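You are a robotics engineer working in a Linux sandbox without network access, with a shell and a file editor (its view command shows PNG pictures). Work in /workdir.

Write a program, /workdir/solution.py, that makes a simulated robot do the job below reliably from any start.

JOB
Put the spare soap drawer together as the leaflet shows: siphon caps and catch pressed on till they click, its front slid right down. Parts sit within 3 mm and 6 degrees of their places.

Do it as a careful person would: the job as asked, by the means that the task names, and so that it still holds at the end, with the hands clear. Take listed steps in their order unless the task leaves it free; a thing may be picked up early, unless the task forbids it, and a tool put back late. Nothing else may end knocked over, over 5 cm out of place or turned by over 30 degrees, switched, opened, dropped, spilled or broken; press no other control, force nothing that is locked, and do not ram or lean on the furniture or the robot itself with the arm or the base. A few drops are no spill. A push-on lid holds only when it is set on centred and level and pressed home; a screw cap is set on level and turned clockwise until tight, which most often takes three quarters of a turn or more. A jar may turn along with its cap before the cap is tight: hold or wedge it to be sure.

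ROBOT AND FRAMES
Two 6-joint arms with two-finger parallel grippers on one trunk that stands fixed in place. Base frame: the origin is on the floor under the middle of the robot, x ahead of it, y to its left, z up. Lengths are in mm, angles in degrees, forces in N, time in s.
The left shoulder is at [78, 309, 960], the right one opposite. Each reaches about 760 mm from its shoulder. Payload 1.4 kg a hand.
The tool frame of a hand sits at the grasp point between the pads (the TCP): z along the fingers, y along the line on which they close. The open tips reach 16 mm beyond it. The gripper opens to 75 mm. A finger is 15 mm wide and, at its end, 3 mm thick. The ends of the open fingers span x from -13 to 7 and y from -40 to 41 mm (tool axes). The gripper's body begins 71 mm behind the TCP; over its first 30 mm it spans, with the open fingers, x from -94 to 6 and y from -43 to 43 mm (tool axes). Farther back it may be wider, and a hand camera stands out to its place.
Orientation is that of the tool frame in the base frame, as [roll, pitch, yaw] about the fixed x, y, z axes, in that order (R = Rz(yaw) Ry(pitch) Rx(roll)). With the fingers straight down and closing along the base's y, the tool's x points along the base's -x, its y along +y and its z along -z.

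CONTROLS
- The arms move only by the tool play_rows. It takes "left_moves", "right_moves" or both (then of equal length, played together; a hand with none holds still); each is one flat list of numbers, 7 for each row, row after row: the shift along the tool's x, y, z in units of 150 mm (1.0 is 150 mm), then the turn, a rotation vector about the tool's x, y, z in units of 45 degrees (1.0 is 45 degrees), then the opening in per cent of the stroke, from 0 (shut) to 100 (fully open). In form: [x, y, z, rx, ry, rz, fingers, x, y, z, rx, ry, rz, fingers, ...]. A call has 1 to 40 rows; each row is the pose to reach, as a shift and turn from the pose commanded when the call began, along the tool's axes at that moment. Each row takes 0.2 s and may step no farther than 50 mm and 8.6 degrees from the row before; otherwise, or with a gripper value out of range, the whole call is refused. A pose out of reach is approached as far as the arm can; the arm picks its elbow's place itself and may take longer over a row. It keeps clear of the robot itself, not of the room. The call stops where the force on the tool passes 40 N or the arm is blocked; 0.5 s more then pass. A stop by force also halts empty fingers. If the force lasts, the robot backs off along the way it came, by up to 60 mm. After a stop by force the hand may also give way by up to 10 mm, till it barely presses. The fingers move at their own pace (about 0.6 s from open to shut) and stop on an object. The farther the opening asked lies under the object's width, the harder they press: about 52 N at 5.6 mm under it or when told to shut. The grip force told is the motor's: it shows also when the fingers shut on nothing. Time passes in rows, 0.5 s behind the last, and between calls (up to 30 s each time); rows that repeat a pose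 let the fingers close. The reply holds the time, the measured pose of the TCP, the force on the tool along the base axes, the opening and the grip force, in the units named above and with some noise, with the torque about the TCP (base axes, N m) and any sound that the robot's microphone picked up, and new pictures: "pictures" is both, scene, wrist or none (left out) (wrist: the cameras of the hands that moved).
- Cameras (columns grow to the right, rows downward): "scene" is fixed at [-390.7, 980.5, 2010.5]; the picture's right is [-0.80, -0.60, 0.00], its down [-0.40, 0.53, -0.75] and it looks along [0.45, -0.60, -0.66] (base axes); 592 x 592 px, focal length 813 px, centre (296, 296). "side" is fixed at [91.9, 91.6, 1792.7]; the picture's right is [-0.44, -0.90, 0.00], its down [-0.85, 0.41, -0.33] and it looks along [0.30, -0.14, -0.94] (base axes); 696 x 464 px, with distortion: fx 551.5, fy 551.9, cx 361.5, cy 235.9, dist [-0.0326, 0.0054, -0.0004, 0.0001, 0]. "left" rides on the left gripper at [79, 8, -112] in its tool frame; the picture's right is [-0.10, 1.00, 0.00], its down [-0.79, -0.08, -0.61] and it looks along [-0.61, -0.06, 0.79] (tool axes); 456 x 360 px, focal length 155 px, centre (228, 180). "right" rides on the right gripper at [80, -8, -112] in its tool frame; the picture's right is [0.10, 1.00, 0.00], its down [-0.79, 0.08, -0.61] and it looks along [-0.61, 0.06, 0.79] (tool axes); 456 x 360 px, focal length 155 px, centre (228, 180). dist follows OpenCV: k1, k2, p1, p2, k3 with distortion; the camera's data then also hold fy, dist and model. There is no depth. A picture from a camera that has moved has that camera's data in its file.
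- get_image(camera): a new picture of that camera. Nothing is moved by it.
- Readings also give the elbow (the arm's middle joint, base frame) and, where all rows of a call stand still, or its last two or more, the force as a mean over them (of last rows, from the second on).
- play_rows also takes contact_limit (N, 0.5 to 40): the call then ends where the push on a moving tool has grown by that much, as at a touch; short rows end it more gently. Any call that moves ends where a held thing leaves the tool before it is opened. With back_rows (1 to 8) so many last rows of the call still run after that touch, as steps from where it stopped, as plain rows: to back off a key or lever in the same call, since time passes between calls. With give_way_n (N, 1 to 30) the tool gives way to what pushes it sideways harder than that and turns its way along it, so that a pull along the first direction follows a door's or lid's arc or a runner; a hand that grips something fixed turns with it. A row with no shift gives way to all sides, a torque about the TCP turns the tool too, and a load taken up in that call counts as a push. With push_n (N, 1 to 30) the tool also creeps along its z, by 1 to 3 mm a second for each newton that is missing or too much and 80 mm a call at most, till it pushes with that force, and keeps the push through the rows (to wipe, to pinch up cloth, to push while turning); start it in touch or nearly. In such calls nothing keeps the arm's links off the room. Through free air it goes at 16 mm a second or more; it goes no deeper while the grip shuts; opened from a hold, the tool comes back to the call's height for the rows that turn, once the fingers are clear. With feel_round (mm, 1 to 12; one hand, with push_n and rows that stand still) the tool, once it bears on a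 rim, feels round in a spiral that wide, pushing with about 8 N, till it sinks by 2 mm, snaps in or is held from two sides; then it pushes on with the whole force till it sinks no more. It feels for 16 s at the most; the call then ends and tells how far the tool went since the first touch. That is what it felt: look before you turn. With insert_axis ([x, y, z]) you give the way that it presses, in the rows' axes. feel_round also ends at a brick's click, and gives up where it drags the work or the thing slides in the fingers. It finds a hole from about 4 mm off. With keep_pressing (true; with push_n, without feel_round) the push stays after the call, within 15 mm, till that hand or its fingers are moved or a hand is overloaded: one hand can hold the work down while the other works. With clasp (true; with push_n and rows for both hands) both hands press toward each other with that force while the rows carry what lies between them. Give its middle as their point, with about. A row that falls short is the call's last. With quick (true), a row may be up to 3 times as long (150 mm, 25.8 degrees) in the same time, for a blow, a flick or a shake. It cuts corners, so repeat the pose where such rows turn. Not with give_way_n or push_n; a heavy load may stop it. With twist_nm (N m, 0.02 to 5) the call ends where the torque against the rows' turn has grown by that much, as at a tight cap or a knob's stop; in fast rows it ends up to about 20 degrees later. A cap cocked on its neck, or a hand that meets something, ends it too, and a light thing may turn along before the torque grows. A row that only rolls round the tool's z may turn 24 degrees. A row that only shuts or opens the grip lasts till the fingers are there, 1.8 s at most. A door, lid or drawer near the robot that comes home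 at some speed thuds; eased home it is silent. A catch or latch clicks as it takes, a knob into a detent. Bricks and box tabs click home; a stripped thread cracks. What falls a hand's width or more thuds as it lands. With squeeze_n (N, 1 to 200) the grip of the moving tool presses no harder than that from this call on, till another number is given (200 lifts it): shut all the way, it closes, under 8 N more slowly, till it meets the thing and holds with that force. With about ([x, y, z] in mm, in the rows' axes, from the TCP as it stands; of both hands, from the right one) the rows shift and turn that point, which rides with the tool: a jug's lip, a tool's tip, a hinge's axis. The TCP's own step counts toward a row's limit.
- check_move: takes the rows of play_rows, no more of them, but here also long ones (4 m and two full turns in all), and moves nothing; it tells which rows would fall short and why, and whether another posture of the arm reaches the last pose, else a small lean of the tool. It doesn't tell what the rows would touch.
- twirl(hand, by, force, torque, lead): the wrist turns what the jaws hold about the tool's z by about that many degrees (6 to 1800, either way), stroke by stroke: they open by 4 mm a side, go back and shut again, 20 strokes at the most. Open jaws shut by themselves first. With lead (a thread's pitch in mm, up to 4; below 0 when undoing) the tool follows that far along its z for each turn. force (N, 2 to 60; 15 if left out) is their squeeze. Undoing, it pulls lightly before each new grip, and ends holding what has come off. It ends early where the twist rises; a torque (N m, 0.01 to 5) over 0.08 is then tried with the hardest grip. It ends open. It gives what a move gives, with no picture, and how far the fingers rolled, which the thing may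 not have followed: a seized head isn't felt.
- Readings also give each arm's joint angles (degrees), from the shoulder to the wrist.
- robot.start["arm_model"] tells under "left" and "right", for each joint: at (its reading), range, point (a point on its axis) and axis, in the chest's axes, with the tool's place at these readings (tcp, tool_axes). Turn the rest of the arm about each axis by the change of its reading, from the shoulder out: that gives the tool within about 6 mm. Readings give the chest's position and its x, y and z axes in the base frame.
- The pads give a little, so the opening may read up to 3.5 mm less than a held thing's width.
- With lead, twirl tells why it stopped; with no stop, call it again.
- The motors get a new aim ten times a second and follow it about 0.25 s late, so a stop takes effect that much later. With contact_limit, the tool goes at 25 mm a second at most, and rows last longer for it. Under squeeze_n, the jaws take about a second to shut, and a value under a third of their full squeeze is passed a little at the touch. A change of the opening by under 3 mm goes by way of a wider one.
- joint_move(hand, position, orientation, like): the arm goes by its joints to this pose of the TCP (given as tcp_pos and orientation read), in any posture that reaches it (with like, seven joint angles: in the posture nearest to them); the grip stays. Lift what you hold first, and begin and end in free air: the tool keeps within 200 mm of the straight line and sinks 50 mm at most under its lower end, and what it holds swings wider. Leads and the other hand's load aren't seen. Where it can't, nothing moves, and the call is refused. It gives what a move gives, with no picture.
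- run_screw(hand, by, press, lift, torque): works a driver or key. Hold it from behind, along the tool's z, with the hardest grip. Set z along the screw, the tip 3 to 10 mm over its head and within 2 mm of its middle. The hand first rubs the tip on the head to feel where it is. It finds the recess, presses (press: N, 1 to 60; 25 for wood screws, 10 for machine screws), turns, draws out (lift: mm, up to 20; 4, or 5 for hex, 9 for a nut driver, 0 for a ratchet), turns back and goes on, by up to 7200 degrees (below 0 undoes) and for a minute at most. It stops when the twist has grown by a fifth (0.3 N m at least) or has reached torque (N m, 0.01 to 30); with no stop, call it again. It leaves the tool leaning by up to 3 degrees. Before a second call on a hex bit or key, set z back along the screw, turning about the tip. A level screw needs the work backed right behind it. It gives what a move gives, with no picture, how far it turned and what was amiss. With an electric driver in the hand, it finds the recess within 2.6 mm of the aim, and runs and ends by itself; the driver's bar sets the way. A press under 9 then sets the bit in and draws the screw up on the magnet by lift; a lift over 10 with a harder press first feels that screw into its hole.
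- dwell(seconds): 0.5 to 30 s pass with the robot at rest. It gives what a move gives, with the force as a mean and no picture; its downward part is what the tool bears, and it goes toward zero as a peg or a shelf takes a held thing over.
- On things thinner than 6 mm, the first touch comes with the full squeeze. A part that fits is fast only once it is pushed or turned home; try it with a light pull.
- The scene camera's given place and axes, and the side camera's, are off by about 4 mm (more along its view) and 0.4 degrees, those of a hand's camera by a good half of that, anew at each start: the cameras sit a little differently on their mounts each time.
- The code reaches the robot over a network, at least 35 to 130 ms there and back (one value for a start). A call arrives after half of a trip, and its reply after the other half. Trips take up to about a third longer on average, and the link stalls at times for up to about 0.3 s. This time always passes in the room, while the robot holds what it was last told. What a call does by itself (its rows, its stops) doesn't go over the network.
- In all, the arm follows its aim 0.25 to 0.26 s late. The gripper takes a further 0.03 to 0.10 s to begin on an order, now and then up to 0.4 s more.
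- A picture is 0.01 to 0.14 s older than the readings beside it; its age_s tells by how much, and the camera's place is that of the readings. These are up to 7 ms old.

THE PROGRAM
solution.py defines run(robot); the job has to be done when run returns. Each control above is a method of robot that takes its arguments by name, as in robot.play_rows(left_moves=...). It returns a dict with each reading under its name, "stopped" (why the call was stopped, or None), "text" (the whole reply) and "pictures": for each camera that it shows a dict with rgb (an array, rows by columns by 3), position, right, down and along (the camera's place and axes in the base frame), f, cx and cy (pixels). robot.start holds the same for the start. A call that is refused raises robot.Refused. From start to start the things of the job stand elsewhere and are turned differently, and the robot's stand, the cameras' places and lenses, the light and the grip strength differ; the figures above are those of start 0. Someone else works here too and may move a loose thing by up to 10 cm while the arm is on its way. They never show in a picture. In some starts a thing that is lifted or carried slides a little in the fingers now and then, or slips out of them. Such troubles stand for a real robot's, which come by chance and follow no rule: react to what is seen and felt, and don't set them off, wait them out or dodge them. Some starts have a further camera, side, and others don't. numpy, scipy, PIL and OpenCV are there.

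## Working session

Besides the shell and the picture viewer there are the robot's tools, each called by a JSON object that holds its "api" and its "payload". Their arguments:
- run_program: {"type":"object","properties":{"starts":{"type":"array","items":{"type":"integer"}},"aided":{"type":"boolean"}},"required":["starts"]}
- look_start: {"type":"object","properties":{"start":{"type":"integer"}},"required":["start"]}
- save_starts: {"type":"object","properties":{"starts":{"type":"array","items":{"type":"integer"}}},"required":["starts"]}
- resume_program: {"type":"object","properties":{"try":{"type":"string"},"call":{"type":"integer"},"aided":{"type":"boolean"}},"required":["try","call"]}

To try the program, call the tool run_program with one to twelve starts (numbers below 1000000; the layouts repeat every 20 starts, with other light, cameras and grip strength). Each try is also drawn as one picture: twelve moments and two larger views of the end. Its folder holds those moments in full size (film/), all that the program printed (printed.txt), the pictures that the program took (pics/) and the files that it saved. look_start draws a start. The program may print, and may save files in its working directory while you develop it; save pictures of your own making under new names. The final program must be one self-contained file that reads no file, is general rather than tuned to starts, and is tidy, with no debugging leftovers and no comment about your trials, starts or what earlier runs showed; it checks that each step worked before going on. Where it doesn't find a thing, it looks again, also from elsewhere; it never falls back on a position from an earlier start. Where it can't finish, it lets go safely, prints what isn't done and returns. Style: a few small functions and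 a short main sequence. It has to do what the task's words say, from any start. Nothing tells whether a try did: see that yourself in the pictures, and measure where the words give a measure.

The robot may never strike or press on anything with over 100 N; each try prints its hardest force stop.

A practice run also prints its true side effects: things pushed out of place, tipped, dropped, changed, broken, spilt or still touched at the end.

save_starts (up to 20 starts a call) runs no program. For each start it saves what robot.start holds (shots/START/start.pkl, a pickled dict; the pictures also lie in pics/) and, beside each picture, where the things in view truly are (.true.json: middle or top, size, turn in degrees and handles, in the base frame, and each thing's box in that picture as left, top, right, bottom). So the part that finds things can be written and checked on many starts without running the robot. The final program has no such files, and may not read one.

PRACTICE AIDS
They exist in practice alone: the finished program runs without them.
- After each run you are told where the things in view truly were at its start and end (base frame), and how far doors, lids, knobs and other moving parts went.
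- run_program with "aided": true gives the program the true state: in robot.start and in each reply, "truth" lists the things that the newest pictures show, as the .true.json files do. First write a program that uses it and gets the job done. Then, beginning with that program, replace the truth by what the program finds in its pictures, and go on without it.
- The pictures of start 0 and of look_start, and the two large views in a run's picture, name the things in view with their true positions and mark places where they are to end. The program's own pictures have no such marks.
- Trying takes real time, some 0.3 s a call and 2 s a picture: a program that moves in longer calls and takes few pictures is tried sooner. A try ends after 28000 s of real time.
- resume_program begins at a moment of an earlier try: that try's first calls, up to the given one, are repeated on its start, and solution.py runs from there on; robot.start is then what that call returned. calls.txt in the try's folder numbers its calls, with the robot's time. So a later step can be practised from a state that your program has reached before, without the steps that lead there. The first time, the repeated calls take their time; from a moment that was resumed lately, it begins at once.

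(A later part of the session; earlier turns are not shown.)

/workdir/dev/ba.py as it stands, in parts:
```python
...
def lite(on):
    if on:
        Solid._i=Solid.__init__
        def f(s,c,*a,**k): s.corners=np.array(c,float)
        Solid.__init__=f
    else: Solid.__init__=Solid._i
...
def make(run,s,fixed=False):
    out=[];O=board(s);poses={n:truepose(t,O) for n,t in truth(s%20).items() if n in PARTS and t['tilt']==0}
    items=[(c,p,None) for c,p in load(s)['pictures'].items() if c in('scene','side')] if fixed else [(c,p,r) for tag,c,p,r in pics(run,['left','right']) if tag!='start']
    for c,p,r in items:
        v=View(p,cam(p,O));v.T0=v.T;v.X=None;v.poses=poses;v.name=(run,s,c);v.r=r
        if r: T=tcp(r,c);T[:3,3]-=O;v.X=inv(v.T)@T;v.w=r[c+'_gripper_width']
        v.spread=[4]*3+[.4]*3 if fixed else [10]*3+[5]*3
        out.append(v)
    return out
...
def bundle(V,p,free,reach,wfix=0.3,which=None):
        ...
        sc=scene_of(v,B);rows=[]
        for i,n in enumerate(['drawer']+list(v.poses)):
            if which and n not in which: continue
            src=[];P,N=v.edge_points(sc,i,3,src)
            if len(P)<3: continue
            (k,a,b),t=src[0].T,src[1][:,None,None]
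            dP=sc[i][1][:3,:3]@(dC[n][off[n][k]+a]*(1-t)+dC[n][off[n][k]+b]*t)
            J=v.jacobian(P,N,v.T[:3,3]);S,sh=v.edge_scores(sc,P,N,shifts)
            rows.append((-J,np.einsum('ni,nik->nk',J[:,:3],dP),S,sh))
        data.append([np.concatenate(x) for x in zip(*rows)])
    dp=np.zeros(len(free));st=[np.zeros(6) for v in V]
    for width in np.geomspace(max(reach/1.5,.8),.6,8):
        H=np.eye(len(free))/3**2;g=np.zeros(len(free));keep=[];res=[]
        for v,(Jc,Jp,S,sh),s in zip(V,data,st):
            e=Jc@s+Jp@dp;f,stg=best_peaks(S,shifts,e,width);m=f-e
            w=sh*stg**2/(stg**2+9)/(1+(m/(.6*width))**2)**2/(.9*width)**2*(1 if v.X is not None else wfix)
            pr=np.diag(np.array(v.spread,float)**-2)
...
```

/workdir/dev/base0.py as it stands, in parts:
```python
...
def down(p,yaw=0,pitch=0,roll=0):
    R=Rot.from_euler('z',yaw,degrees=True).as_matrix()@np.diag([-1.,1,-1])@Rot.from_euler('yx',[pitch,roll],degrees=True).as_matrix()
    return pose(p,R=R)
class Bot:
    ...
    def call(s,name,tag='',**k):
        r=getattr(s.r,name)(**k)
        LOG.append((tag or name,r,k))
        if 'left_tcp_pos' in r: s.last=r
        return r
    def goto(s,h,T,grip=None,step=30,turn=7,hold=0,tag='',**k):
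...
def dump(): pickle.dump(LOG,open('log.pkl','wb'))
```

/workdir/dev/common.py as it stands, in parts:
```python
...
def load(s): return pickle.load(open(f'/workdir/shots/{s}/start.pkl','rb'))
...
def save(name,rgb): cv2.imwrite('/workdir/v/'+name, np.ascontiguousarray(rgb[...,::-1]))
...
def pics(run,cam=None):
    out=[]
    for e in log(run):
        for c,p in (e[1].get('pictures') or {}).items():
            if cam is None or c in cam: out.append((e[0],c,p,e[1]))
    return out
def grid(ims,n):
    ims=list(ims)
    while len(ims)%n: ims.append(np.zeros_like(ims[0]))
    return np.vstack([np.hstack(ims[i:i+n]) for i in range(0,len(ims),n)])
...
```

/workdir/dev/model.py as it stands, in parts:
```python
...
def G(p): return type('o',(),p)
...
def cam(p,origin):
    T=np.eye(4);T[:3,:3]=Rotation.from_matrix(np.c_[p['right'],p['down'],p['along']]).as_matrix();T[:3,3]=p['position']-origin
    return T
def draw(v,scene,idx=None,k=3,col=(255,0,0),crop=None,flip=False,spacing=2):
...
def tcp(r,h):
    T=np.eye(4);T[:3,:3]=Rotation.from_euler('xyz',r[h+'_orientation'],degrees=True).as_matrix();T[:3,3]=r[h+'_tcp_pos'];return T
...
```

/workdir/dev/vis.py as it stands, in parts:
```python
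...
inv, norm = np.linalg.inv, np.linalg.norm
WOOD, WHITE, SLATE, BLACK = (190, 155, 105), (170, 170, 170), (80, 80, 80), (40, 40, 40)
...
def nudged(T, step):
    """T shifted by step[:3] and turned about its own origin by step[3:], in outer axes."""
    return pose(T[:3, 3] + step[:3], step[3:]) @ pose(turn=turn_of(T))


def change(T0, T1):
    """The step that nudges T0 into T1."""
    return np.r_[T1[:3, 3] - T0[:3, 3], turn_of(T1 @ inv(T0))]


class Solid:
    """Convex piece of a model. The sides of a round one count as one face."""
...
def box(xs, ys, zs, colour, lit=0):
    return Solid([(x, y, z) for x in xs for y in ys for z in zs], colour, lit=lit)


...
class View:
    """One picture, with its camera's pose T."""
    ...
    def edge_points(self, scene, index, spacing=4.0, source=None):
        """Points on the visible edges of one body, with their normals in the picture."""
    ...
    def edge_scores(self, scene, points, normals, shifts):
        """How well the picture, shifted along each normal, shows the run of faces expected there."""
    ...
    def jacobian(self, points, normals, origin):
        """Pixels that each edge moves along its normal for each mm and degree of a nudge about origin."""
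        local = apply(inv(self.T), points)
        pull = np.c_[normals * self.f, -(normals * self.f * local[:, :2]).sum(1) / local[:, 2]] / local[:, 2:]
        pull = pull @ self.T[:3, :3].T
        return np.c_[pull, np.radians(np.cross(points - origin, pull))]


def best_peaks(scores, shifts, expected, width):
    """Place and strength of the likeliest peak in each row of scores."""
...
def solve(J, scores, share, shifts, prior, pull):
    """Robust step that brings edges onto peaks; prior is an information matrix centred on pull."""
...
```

View /workdir/v/a.png

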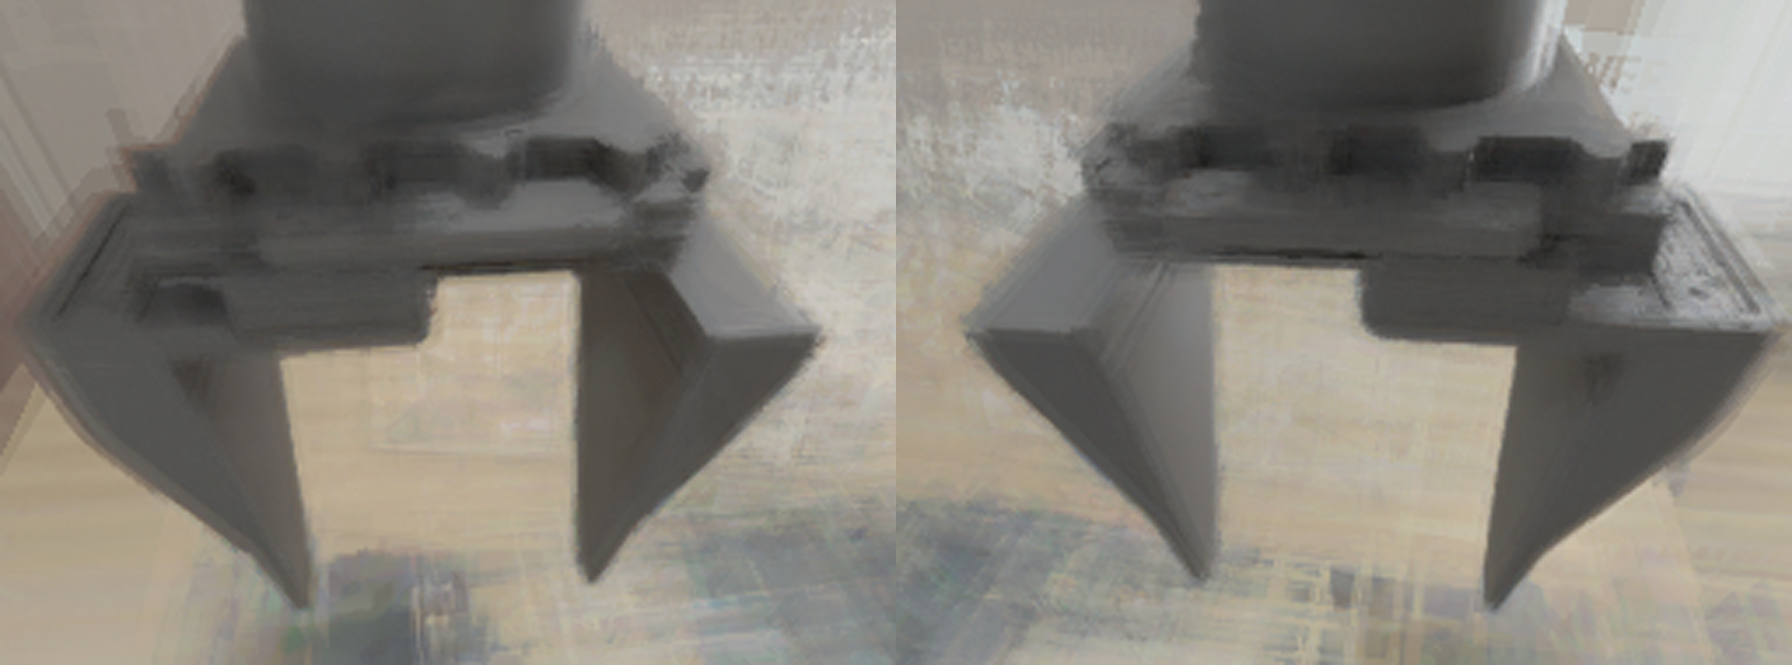

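```bash
cd /workdir/dev; cat > t6.py <<'E'
from ba import *
import ba
np.set_printoptions(suppress=True,linewidth=200,precision=2)
F0=dict(tz=16,tx0=-2,tx1=4,ti=0,to=2,kz=0,kx0=-14,kx1=6,ki=0.3,ko=5,ko2=5,bx0=-70,bx1=6,bi=2.5,bi0=2.5,bo=17,bo2=21)
def fingers(p,w,mirror):
    g=G(p);S=[]
    for s in(-1,1):
        ko,bo=(g.ko,g.bo) if s*mirror>0 else (g.ko2,g.bo2)
        tip=[(g.tx0,g.ti,g.tz),(g.tx1,g.ti,g.tz),(g.tx1,g.to,g.tz),(g.tx0,g.to,g.tz)]
        knee=[(g.kx0,g.ki,g.kz),(g.kx1,g.ki,g.kz),(g.kx1,ko,g.kz),(g.kx0,g.ki+2,g.kz)]
        base=[(g.bx0,g.bi0,-52),(g.bx1,g.bi,-52),(g.bx1,bo,-52),(g.bx0,g.bi0+2,-52)]
        for a in(tip+knee,knee+base): S.append(Solid([(x,s*(w/2+y),z) for x,y,z in a],BLACK,True))
    for x in S:
        if hasattr(x,'faces'): x.faces[:]=1
    return S
V=[]
items=[(load(s)['pictures'][h],load(s),h) for s in range(20) for h in('left','right')]+[(x[2],x[3],'right') for x in pics(4,['right'])[-3:]]
for p,r,h in items:
    v=View(p,inv(tcp(r,h))@cam(p,np.zeros(3)));v.T0=v.T;v.w=r[h+'_gripper_width'];v.m=1 if h=='right' else -1;v.spread=[2]*3+[.2]*3;V.append(v)
MASK=[box((-94,10),(-70,70),(-200,-48),BLACK)]
p=dict(F0);free=[k for k in p if k not in('tz',)]
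stack=lambda S:np.concatenate([s.corners for s in S])
for reach in(5,4,3,3,2,2,2):
    shifts=np.arange(-reach,reach+.1,.5);data=[]
    for v in V:
        S=fingers(p,v.w,v.m);lite(1);dC=np.stack([(stack(fingers({**p,k:p[k]+.01},v.w,v.m))-stack(S))/.01 for k in free],-1);lite(0)
        off=np.cumsum([0]+[len(s.corners) for s in S]);sc=[(S,np.eye(4)),(MASK,np.eye(4))];src=[]
        P,N=v.edge_points(sc,0,3,src);(k,a,b),t=src[0].T,src[1][:,None,None]
        dP=dC[off[k]+a]*(1-t)+dC[off[k]+b]*t
        J=v.jacobian(P,N,v.T[:3,3]);Sc,sh=v.edge_scores(sc,P,N,shifts)
        data.append((-J,np.einsum('ni,nik->nk',J[:,:3],dP),Sc,sh))
    dp=np.zeros(len(free));st=[np.zeros(6) for v in V]
    for width in np.geomspace(max(reach/1.5,.8),.6,8):
        H=np.eye(len(free))/1**2;g=np.zeros(len(free));keep=[];res=[]
        for v,(Jc,Jp,S,sh),s in zip(V,data,st):
            e=Jc@s+Jp@dp;f,stg=best_peaks(S,shifts,e,width);m=f-e
            w=sh*stg**2/(stg**2+9)/(1+(m/(.6*width))**2)**2/(.9*width)**2
            pr=np.diag(np.array(v.spread,float)**-2)
            A=inv((Jc.T*w)@Jc+pr);C=(Jc.T*w)@Jp;a=Jc.T@(w*f)+pr@change(v.T,v.T0)
            H+=(Jp.T*w)@Jp-C.T@A@C;g+=Jp.T@(w*f)-C.T@A@a;keep.append((A,a,C));v.q=((abs(m)<.6)&(stg>1.5)).mean();res.append(m[stg>4])
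        dp=np.linalg.solve(H,g);st=[A@(a-C@dp) for A,a,C in keep]
    for v,s in zip(V,st): v.T=nudged(v.T,s)
    for k,d in zip(free,dp): p[k]+=d
    print(reach,np.median(abs(np.concatenate(res))),np.mean([v.q for v in V]))
print({k:round(float(x),2) for k,x in p.items()})
for m in(-1,1):
    W=[v for v in V[:40] if v.m==m]
    print(m,'true mean',np.mean([v.T[:3,3] for v in W],0),'sd',np.std([v.T[:3,3] for v in W],0),'vs given',np.mean([change(v.T0,v.T) for v in W],0),np.std([change(v.T0,v.T) for v in W],0))
print([round(float(v.q),2) for v in V]);print([v.T[:3,3] for v in V[-3:]+[V[25]]])
ims=[]
for v in [V[11],V[18],V[-2],V[-1]]:
    v.rgb=(255*(v.rgb/255)**.6).astype(np.uint8)
    ims.append(draw(v,[(fingers(p,v.w,v.m),np.eye(4)),(MASK,np.eye(4))],k=4,crop=(108,140,348,260),flip=True,spacing=3))
save('a.png',grid(ims,2))
E
python3 t6.py
```

```text
5 0.22168185534358825 0.7139597346639995
4 0.11818552296408175 0.8271358838536149
3 0.09393739557283065 0.8785374769801387
3 0.08532249338017919 0.9065836675381945
2 0.07449365696468795 0.9083772495989998
2 0.07294599693615667 0.9127466655819798
2 0.07319388247791964 0.9126101659951233
{'tz': 16.0, 'tx0': -5.43, 'tx1': 5.7, 'ti': 0.16, 'to': 2.71, 'kz': -3.27, 'kx0': -21.18, 'kx1': 0.55, 'ki': 0.09, 'ko': 11.05, 'ko2': 9.95, 'bx0': -70.04, 'bx1': 7.98, 'bi': 2.76, 'bi0': 5.08, 'bo': 21.98, 'bo2': 22.38}
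-1 true mean [  79.65    7.63 -111.82] sd [1.56 1.28 1.82] vs given [ 0.13  0.01 -0.97 -0.03 -0.01  0.03] [1.73 1.63 1.83 0.07 0.05 0.06]
1 true mean [  79.5    -7.16 -110.75] sd [1.72 1.26 2.03] vs given [-0.1   0.72  1.04 -0.02  0.   -0.01] [2.02 1.72 2.07 0.09 0.07 0.06]
[0.94, 0.82, 0.95, 0.99, 1.0, 0.94, 0.9, 0.98, 0.95, 1.0, 0.9, 0.93, 0.89, 0.97, 0.91, 0.89, 0.99, 0.98, 0.88, 0.97, 0.82, 0.9, 1.0, 1.0, 0.99, 1.0, 0.82, 0.94, 0.91, 0.86, 0.95, 1.0, 0.98, 0.94, 0.94, 0.92, 0.9, 1.0, 0.93, 0.98, 0.67, 0.53, 0.52]
[array([  77.99,   -7.23, -110.44]), array([  79.12,   -7.51, -110.87]), array([  82.01,   -7.8 , -109.71]), array([  78.4 ,   -6.9 , -110.61])]
```

View /workdir/v/a.png

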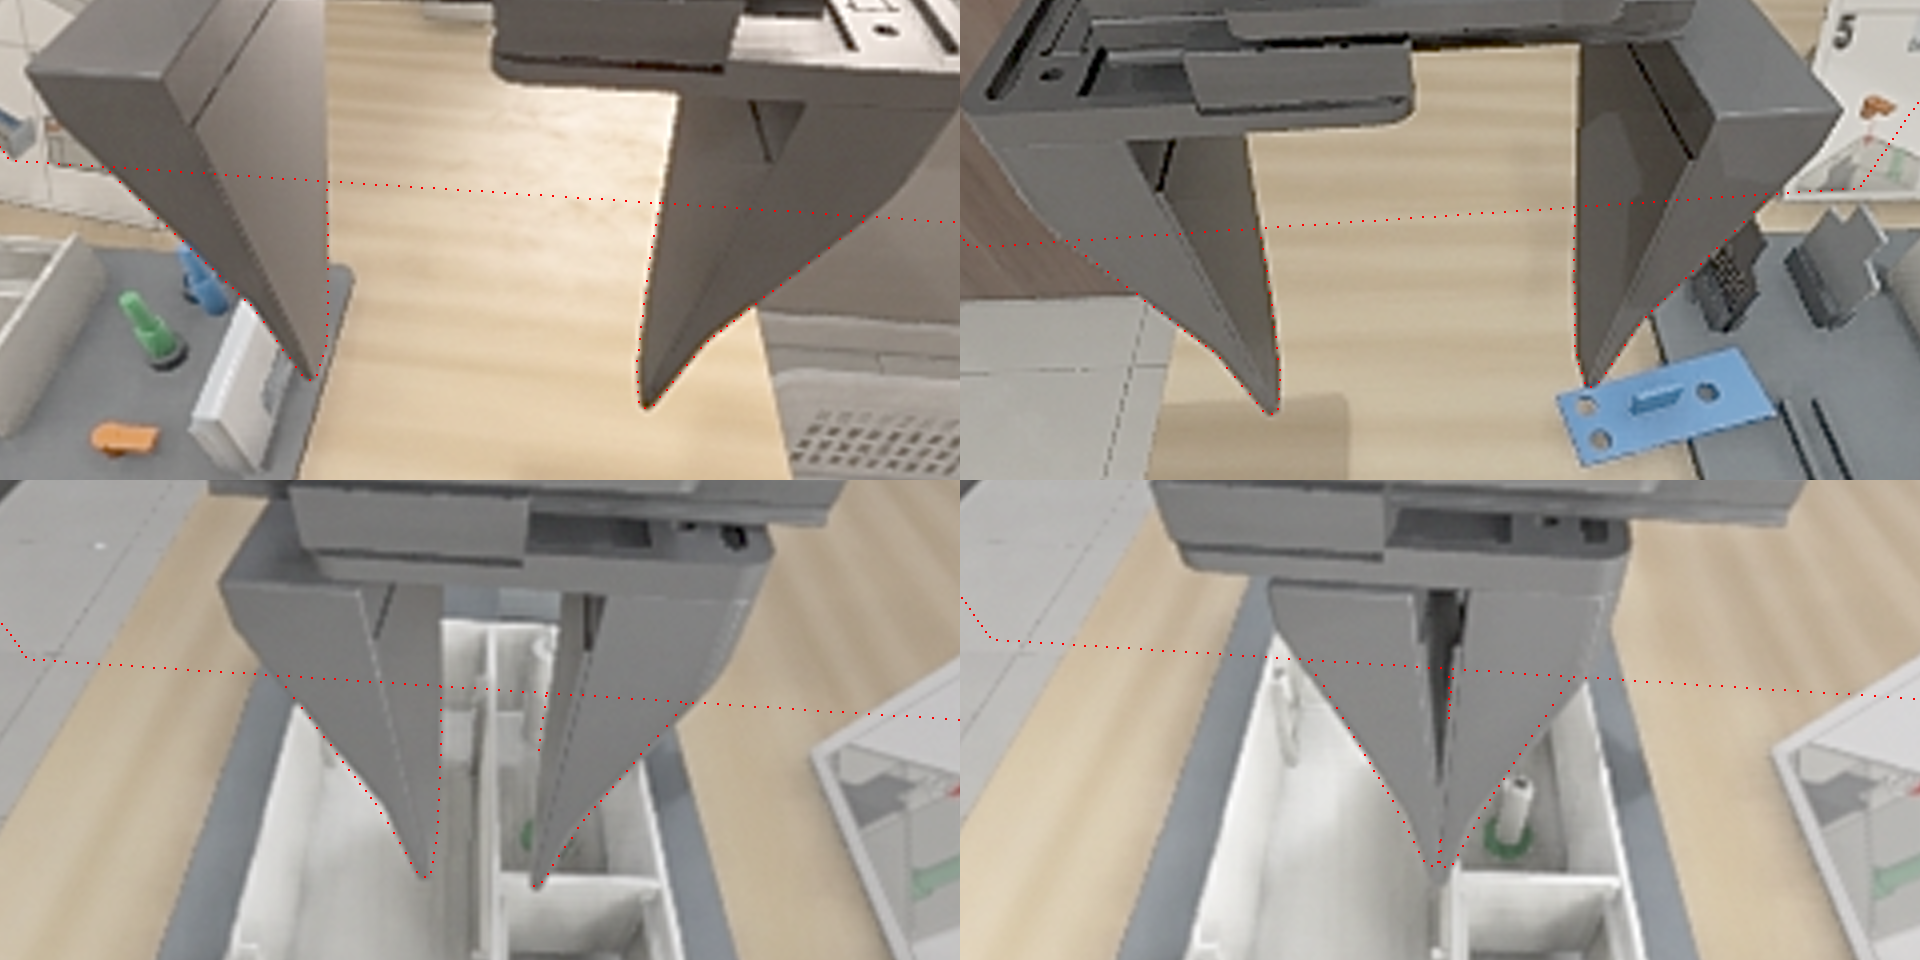

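```bash
cd /workdir/dev; cat > e3.py <<'E'
def run(robot):
    np.set_printoptions(suppress=True,linewidth=200,precision=2)
    b=Bot(robot);h='right'
    B=np.array([385,-30,0.])
    def step(d,n=1,hold=0,**k):
        T=b.tcp(h);dl=T[:3,:3].T@np.array(d,float);rows=[]
        for i in list(range(1,n+1))+[n]*hold: rows+=list(dl*i/n/150)+[0,0,0,b.grip[h]]
        r=b.call('play_rows',right_moves=[float(x) for x in rows],**k);T2=b.tcp(h)
        print(d,k,'t',r['t'],'moved',T2[:3,3]-T[:3,3],'at',T2[:3,3]-B,Rot.from_matrix(T2[:3,:3]@T[:3,:3].T).as_rotvec(degrees=True),'F',r[h+'_contact_force'],r['stopped'])
        return r
    try:
        b.goto('left',down([300,420,960]),tag='park')
        T=down(B+[-30,-180,830])
        b.goto(h,T,grip=0);b.goto(h,T)
        for i in range(2): step((0,0,0),hold=3)
        for a in range(3):
            for s in (.5,.5,.5,.5,-.5,-.5,-.5,-.5,2,-2,5,-5):
                step(tuple(np.eye(3)[a]*s))
        T=down(B+[-30,-160,770]);b.goto(h,T);b.goto(h,T)
        r=step((0,0,-35),n=10,contact_limit=4.)
        print(r['text'])
        step((0,0,0),hold=2)
        for i in range(5): step((0,0,-2),hold=2)
        step((0,0,15),n=2)
        r=step((0,0,0),hold=10,push_n=8.)
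        print(r['text'])
        step((0,0,0),hold=2)
        r=step((0,0,0),hold=10,push_n=20.)
        step((0,0,0),hold=2)
        step((0,0,20),n=2)
        T=down(B+[-30,-150,775],90);b.goto(h,T);b.goto(h,T,pictures='wrist')
        r=step((0,35,0),n=10,contact_limit=4.)
        for i in range(3): step((0,3,0),hold=2)
        step((0,-30,0),n=2)
        step((0,0,100),n=4)
    finally: dump()
E
cat base0.py e3.py > ../solution.py
```

```text
(no output)
```

{"api": "run_program", "payload": {"starts": [8], "aided": true}}

```text
start 8: the program ran to its end; ended at 68 s after 64 calls; force stops 0; side effects: none; picture: runs/005_start8/film.png
truly, at the start (base frame, mm): softener cover middle [236.0, 14.0, 734.0], turned 90.0 degrees; liquid flap middle [435.0, 170.0, 767.0], turned -90.0 degrees; lint comb middle [435.0, 245.0, 767.0], turned -90.0 degrees; drawer front middle [385.0, -314.0, 769.0], turned -90.0 degrees; blue siphon cap middle [455.0, -230.0, 764.0], turned -90.0 degrees; green siphon cap middle [390.0, -230.0, 764.0], turned -90.0 degrees; release catch middle [315.0, -237.0, 739.0], turned -90.0 degrees; spare soap drawer middle [385.0, -22.0, 762.0], turned -90.0 degrees; dark work board middle [385.0, -30.0, 734.0], turned -90.0 degrees; drawer leaflet middle [662.0, -91.0, 853.0], turned -103.0 degrees
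truly, at the end (base frame, mm): softener cover middle [236.0, 14.0, 734.0], turned 90.0 degrees; liquid flap middle [435.0, 170.0, 767.0], turned -90.0 degrees; lint comb middle [435.0, 245.0, 767.0], turned -90.0 degrees; drawer front middle [385.0, -314.0, 769.0], turned -90.0 degrees; blue siphon cap middle [455.0, -230.0, 764.0], turned -90.0 degrees; green siphon cap middle [390.0, -230.0, 764.0], turned -90.0 degrees; release catch middle [315.0, -236.0, 739.0], turned -90.0 degrees; spare soap drawer middle [382.0, -15.0, 762.0], turned -91.0 degrees; dark work board middle [385.0, -30.0, 734.0], turned -90.0 degrees; drawer leaflet middle [662.0, -91.0, 853.0], turned -103.0 degrees
 at [ -33.9 -160.3  747.6] [-0.4  1.2  0. ] F [0.3, 0.3, -0.3] None
(0, 0, 0) {'push_n': 8.0} t 50.8 moved [ 2.9  1.2 -3.1] at [ -31.  -159.1  744.5] [ 0.2 -0.7  0.1] F [-2.1, -1.3, 7.9] None
t: 50.8
left_tcp_pos: [299.8, 422.1, 960.3]
left_orientation: [179.5, 0.2, -179.8]
left_contact_force: [-1.2, 0.3, 0.6]
left_mean force: [-0.11, 0.15, -0.06]
left_wrist_torque: [-0.02, 0.01, -0.02]
left_gripper_width: 75.1
left_grasp_force: 0.1
left_joint angles: [-23.0, 7.8, 0.0, 100.7, 71.1, 90.4, -22.9]
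left_elbow: [111.4, 323.8, 1222.2]
right_tcp_pos: [354.0, -189.1, 744.5]
right_orientation: [-179.7, -0.5, 179.9]
right_contact_force: [-2.1, -1.3, 7.9]
right_mean force: [-1.75, -1.15, 6.19]
right_wrist_torque: [0.02, -0.05, -0.02]
right_gripper_width: 0.0
right_grasp_force: 37.9
right_joint angles: [18.2, 38.4, 0.0, 111.7, 30.4, 90.1, 18.3]
right_elbow: [235.1, -243.8, 1165.5]
right joints allow a turn about the tool's z of: [100.0, -140.0]
chest position: [-0.2, -0.0, 959.9]
chest axes: [[1.0, 0.0, 0.0001], [0.0, 1.0, 0.0], [-0.0001, 0.0, 1.0]]
(0, 0, 0) {} t 52.0 moved [0. 0. 0.] at [ -31.  -159.1  744.5] [0. 0. 0.] F [-2.3, -1.1, 8.5] None
(0, 0, 0) {'push_n': 20.0} t 54.8 moved [ 0.6 -0.2 -1.3] at [ -30.4 -159.3  743.2] [-0.2  0.7  0.1] F [-2.4, -1.9, 20.5] None
(0, 0, 0) {} t 55.9 moved [0. 0. 0.] at [ -30.4 -159.3  743.2] [0. 0. 0.] F [-2.7, -1.0, 20.9] None
(0, 0, 20) {} t 56.9 moved [-0.2  0.3  1.6] at [ -30.6 -159.   744.8] [0. 0. 0.] F [2.6, -0.7, 9.1] None
 right t 60.0 err [  2.5  -3.8 -14.7] [1.4 0.8 0.5] F [2.6, -0.5, 0.3] w 0.0 None
 right t 60.8 err [-8.  -0.6 -4.2] [-1.3 -0.4 -0.4] F [0.7, -1.1, -1.1] w 0.0 None
(0, 35, 0) {'contact_limit': 4.0} t 62.4 moved [ 3.9 12.1  5.3] at [ -34.1 -138.5  776.1] [ 0.31 -0.8   0.09] F [1.4, 0.5, -0.5] stopped in row 5 (right hand): the force on the tool changed by as much as was asked; the commanded pose now lies on the row's line, as far along as the tool got
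(0, 3, 0) {} t 63.6 moved [-1.   1.   0.2] at [ -35.1 -137.5  776.3] [-0.1  0.1  0. ] F [-1.6, -3.2, 0.5] None
(0, 3, 0) {} t 64.7 moved [0.1 2.2 1.9] at [ -35.  -135.3  778.2] [-0.1  0.1 -0.1] F [-0.8, -1.8, 0.0] None
(0, 3, 0) {} t 65.9 moved [-0.3  0.7  0.4] at [ -35.3 -134.6  778.6] [-0.4 -0.1 -0. ] F [-1.7, -2.7, 1.2] None
(0, -30, 0) {} t 66.9 moved [  0.5 -24.8  -4.3] at [ -34.8 -159.4  774.3] [-0.1  0.3  0.3] F [3.0, 2.3, -1.5] None
(0, 0, 100) {} t 68.2 moved [ -2.   -1.7 100.4] at [ -36.8 -161.1  874.7] [-0.   0.2  0. ] F [1.2, 0.0, -0.5] None
```

```bash
cd /workdir/runs/005*; grep -v -E "^(left_|chest|right_(j|e|g|o|t))" printed.txt | sed 's/np.float64//g' | cut -c1-260
```

```text
park left t 2.8 err [-1.1  1.1 -0.2] [-0.5 -0.1 -0.1] F [-2.7, -1.3, -1.4] w 75.1 None
 right t 4.4 err [0.8 3.4 3.5] [-0.4 -0.5 -0.2] F [-0.3, 0.4, 1.6] w 0.0 None
 right t 5.3 err [-0.6 -0.4  0.1] [-0.1 -0.1  0.2] F [-1.0, 0.8, 0.8] w 0.0 None
(0, 0, 0) {} t 6.7 moved [-0.1 -0.1  0. ] at [ -30.7 -180.5  830.1] [0. 0. 0.] F [-0.6, 0.7, 0.8] None
(0, 0, 0) {} t 8.1 moved [ 0.   0.  -0.1] at [ -30.7 -180.5  830. ] [0.  0.1 0. ] F [-1.3, 0.4, 1.5] None
((0.5), (0.0), (0.0)) {} t 8.8 moved [-0.3 -0.3 -0.6] at [ -31.  -180.8  829.4] [ 0.   0.1 -0.1] F [-1.0, -0.9, 0.0] None
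((0.5), (0.0), (0.0)) {} t 9.6 moved [-0.5  0.  -0.6] at [ -31.5 -180.8  828.8] [-0.1  0.2  0.1] F [-3.3, -0.6, 1.1] None
((0.5), (0.0), (0.0)) {} t 10.3 moved [ 0.  -0.3 -0.5] at [ -31.5 -181.1  828.3] [-0.1  0.1  0. ] F [-2.1, -1.0, -0.5] None
((0.5), (0.0), (0.0)) {} t 11.1 moved [ 0.8 -0.2  0.2] at [ -30.7 -181.3  828.5] [ 0.1 -0.1 -0. ] F [-2.9, -0.2, 0.8] None
((-0.5), (-0.0), (-0.0)) {} t 11.9 moved [-0.1  0.1 -0.5] at [ -30.8 -181.2  828. ] [-0.1  0.1  0. ] F [-1.4, -0.3, 0.2] None
((-0.5), (-0.0), (-0.0)) {} t 12.7 moved [0.3 0.  0.1] at [ -30.5 -181.2  828.1] [ 0.1 -0.1 -0. ] F [0.6, 1.0, 0.6] None
((-0.5), (-0.0), (-0.0)) {} t 13.4 moved [-0.1  0.1 -0.1] at [ -30.6 -181.1  828. ] [-0.1  0.   0. ] F [0.3, 0.2, 0.3] None
((-0.5), (-0.0), (-0.0)) {} t 14.2 moved [0. 0. 0.] at [ -30.6 -181.1  828. ] [0. 0. 0.] F [-1.7, -0.7, 0.3] None
((2.0), (0.0), (0.0)) {} t 15.0 moved [-0.3 -0.3 -0.2] at [ -30.9 -181.4  827.8] [ 0.   0.1 -0. ] F [-1.5, -0.3, 0.5] None
((-2.0), (-0.0), (-0.0)) {} t 15.7 moved [-0.1  0.2  0.1] at [ -31.  -181.2  827.9] [0. 0. 0.] F [-1.4, 0.1, 0.8] None
((5.0), (0.0), (0.0)) {} t 16.5 moved [4.1 0.3 1.3] at [ -26.9 -180.9  829.2] [ 0.1 -0.2 -0. ] F [-2.8, -0.2, 0.9] None
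((-5.0), (-0.0), (-0.0)) {} t 17.3 moved [-3.4 -0.5 -1.7] at [ -30.3 -181.4  827.5] [-0.1  0.4  0. ] F [1.6, 0.7, -0.5] None
((0.0), (0.5), (0.0)) {} t 18.1 moved [-0.2 -0.1  0. ] at [ -30.5 -181.5  827.5] [ 0.   0.1 -0. ] F [1.4, 0.4, 0.0] None
((0.0), (0.5), (0.0)) {} t 18.8 moved [ 0.2  0.5 -0.2] at [ -30.3 -181.   827.3] [-0.  -0.1  0.1] F [1.0, 0.7, 0.6] None
((0.0), (0.5), (0.0)) {} t 19.6 moved [-0.1  0.   0. ] at [ -30.4 -181.   827.3] [0. 0. 0.] F [0.3, 0.2, 0.7] None
((0.0), (0.5), (0.0)) {} t 20.4 moved [-0.2  0.8  0. ] at [ -30.6 -180.2  827.3] [0. 0. 0.] F [0.7, 0.2, 0.4] None
((-0.0), (-0.5), (-0.0)) {} t 21.1 moved [0. 0. 0.] at [ -30.6 -180.2  827.3] [0. 0. 0.] F [0.8, 0.7, 0.1] None
((-0.0), (-0.5), (-0.0)) {} t 21.9 moved [ 0.   0.  -0.1] at [ -30.6 -180.2  827.2] [0. 0. 0.] F [-0.3, -0.1, 0.1] None
((-0.0), (-0.5), (-0.0)) {} t 22.7 moved [-0.1 -1.  -0.3] at [ -30.7 -181.2  826.9] [ 0.   0.1 -0.1] F [0.5, 0.0, 0.7] None
((-0.0), (-0.5), (-0.0)) {} t 23.4 moved [0. 0. 0.] at [ -30.7 -181.2  826.9] [-0.1  0.   0. ] F [0.8, 1.5, 1.1] None
((0.0), (2.0), (0.0)) {} t 24.2 moved [-0.2  0.8 -0.1] at [ -30.9 -180.4  826.8] [ 0.1 -0.   0.1] F [-0.1, -0.2, -0.5] None
((-0.0), (-2.0), (-0.0)) {} t 25.0 moved [ 0.1 -1.   0.3] at [ -30.8 -181.4  827.1] [-0.1  0.  -0.1] F [0.8, -0.5, -0.4] None
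((0.0), (5.0), (0.0)) {} t 25.7 moved [-0.9  2.5  0.1] at [ -31.7 -178.9  827.2] [-0.   0.  -0.1] F [0.3, -0.5, 0.2] None
((-0.0), (-5.0), (-0.0)) {} t 26.5 moved [ 0.7 -2.  -0.2] at [ -31.  -180.9  827. ] [0. 0. 0.] F [1.2, 0.9, -0.5] None
((0.0), (0.0), (0.5)) {} t 27.3 moved [ 0.  -0.8  0.1] at [ -31.  -181.7  827.1] [0.  0.1 0.1] F [-0.5, 0.6, 0.4] None
((0.0), (0.0), (0.5)) {} t 28.1 moved [0.2 0.  0. ] at [ -30.8 -181.7  827.1] [-0.  -0.1  0. ] F [0.6, 0.8, -1.0] None
((0.0), (0.0), (0.5)) {} t 28.8 moved [ 0.  -0.1  0. ] at [ -30.8 -181.8  827.1] [0. 0. 0.] F [0.7, 1.3, -0.9] None
((0.0), (0.0), (0.5)) {} t 29.6 moved [-0.2  0.   0.2] at [ -31.  -181.8  827.3] [0. 0. 0.] F [1.4, 0.2, -0.5] None
((-0.0), (-0.0), (-0.5)) {} t 30.4 moved [ 0.1  0.  -0.1] at [ -30.9 -181.8  827.2] [0. 0. 0.] F [0.1, 0.5, -0.6] None
((-0.0), (-0.0), (-0.5)) {} t 31.1 moved [ 0.2  0.9 -0.3] at [ -30.7 -180.9  826.9] [0.  0.  0.1] F [-0.7, -0.7, 0.2] None
((-0.0), (-0.0), (-0.5)) {} t 31.9 moved [-0.2 -0.5 -0.1] at [ -30.9 -181.4  826.8] [-0.  -0.  -0.1] F [1.2, 1.2, 0.7] None
((-0.0), (-0.0), (-0.5)) {} t 32.7 moved [ 0.1 -0.2  0.1] at [ -30.8 -181.6  826.9] [0. 0. 0.] F [1.1, 0.1, 0.0] None
((0.0), (0.0), (2.0)) {} t 33.5 moved [-0.3 -0.2  0.2] at [ -31.1 -181.8  827.1] [ 0.   0.1 -0. ] F [1.0, 0.4, -0.9] None
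((-0.0), (-0.0), (-2.0)) {} t 34.2 moved [ 0.1  0.3 -0.3] at [ -31.  -181.5  826.8] [-0.  -0.1  0. ] F [0.4, 0.0, -0.3] None
((0.0), (0.0), (5.0)) {} t 35.0 moved [-2.3 -0.3  1. ] at [ -33.3 -181.8  827.8] [-0.1  0.5  0. ] F [1.7, 0.0, -0.8] None
((-0.0), (-0.0), (-5.0)) {} t 35.8 moved [ 1.8 -0.2 -0.9] at [ -31.5 -182.   826.9] [ 0.1 -0.3 -0. ] F [-1.0, 0.8, 0.0] None
 right t 36.9 err [ 2.1 -2.5  3.3] [-0.1 -0.8  0.1] F [0.1, -0.7, 1.1] w 0.0 None
 right t 37.7 err [-1.3 -0.7 -1.2] [0.1 0.1 0.2] F [-2.2, -2.1, 1.2] w 0.0 None
(0, 0, -35) {'contact_limit': 4.0} t 40.1 moved [  2.2   1.8 -23.1] at [ -29.1 -158.9  745.7] [-0.  -0.2 -0. ] F [2.2, -0.2, 1.7] stopped in row 9 (right hand): the force on the tool changed by as much as was asked; the commanded pose now lies on the row's lin
t: 40.1
right_contact_force: [2.2, -0.2, 1.7]
right_wrist_torque: [-0.04, -0.03, 0.03]
right joints allow a turn about the tool's z of: [100.0, -140.0]
stopped in row 9 (right hand): the force on the tool changed by as much as was asked; the commanded pose now lies on the row's line, as far along as the tool got
(0, 0, 0) {} t 41.2 moved [-1.1  0.4 -0.1] at [ -30.2 -158.5  745.6] [0.  0.2 0. ] F [-1.1, -1.4, 0.8] None
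(0, 0, -2) {} t 42.4 moved [ 0.2 -0.1 -0.2] at [ -30.  -158.6  745.4] [0. 0. 0.] F [-0.4, -0.2, 1.7] None
(0, 0, -2) {} t 43.6 moved [ 0.2  0.  -0.2] at [ -29.8 -158.6  745.2] [-0.  -0.1  0. ] F [-1.5, -0.8, 3.5] None
(0, 0, -2) {} t 44.8 moved [ 0.   0.3 -0.1] at [ -29.8 -158.3  745.1] [0. 0. 0.] F [-1.1, -0.9, 3.7] None
(0, 0, -2) {} t 45.9 moved [ 0.2 -0.5  0.1] at [ -29.6 -158.8  745.2] [0. 0. 0.] F [-1.4, -0.6, 5.5] None
(0, 0, -2) {} t 47.1 moved [ 0.   0.  -0.2] at [ -29.6 -158.8  745. ] [0. 0. 0.] F [-1.8, -0.1, 6.9] None
(0, 0, 15) {} t 48.0 moved [-4.3 -1.5  2.6] at [ -33.9 -160.3  747.6] [-0.4  1.2  0. ] F [0.3, 0.3, -0.3] None
(0, 0, 0) {'push_n': 8.0} t 50.8 moved [ 2.9  1.2 -3.1] at [ -31.  -159.1  744.5] [ 0.2 -0.7  0.1] F [-2.1, -1.3, 7.9] None
t: 50.8
right_contact_force: [-2.1, -1.3, 7.9]
right_mean force: [-1.75, -1.15, 6.19]
right_wrist_torque: [0.02, -0.05, -0.02]
right joints allow a turn about the tool's z of: [100.0, -140.0]
(0, 0, 0) {} t 52.0 moved [0. 0. 0.] at [ -31.  -159.1  744.5] [0. 0. 0.] F [-2.3, -1.1, 8.5] None
(0, 0, 0) {'push_n': 20.0} t 54.8 moved [ 0.6 -0.2 -1.3] at [ -30.4 -159.3  743.2] [-0.2  0.7  0.1] F [-2.4, -1.9, 20.5] None
(0, 0, 0) {} t 55.9 moved [0. 0. 0.] at [ -30.4 -159.3  743.2] [0. 0. 0.] F [-2.7, -1.0, 20.9] None
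(0, 0, 20) {} t 56.9 moved [-0.2  0.3  1.6] at [ -30.6 -159.   744.8] [0. 0. 0.] F [2.6, -0.7, 9.1] None
 right t 60.0 err [  2.5  -3.8 -14.7] [1.4 0.8 0.5] F [2.6, -0.5, 0.3] w 0.0 None
 right t 60.8 err [-8.  -0.6 -4.2] [-1.3 -0.4 -0.4] F [0.7, -1.1, -1.1] w 0.0 None
(0, 35, 0) {'contact_limit': 4.0} t 62.4 moved [ 3.9 12.1  5.3] at [ -34.1 -138.5  776.1] [ 0.31 -0.8   0.09] F [1.4, 0.5, -0.5] stopped in row 5 (right hand): the force on the tool changed by as much as was asked; the commanded pose now lies on the row's line
(0, 3, 0) {} t 63.6 moved [-1.   1.   0.2] at [ -35.1 -137.5  776.3] [-0.1  0.1  0. ] F [-1.6, -3.2, 0.5] None
(0, 3, 0) {} t 64.7 moved [0.1 2.2 1.9] at [ -35.  -135.3  778.2] [-0.1  0.1 -0.1] F [-0.8, -1.8, 0.0] None
(0, 3, 0) {} t 65.9 moved [-0.3  0.7  0.4] at [ -35.3 -134.6  778.6] [-0.4 -0.1 -0. ] F [-1.7, -2.7, 1.2] None
(0, -30, 0) {} t 66.9 moved [  0.5 -24.8  -4.3] at [ -34.8 -159.4  774.3] [-0.1  0.3  0.3] F [3.0, 2.3, -1.5] None
(0, 0, 100) {} t 68.2 moved [ -2.   -1.7 100.4] at [ -36.8 -161.1  874.7] [-0.   0.2  0. ] F [1.2, 0.0, -0.5] None
```

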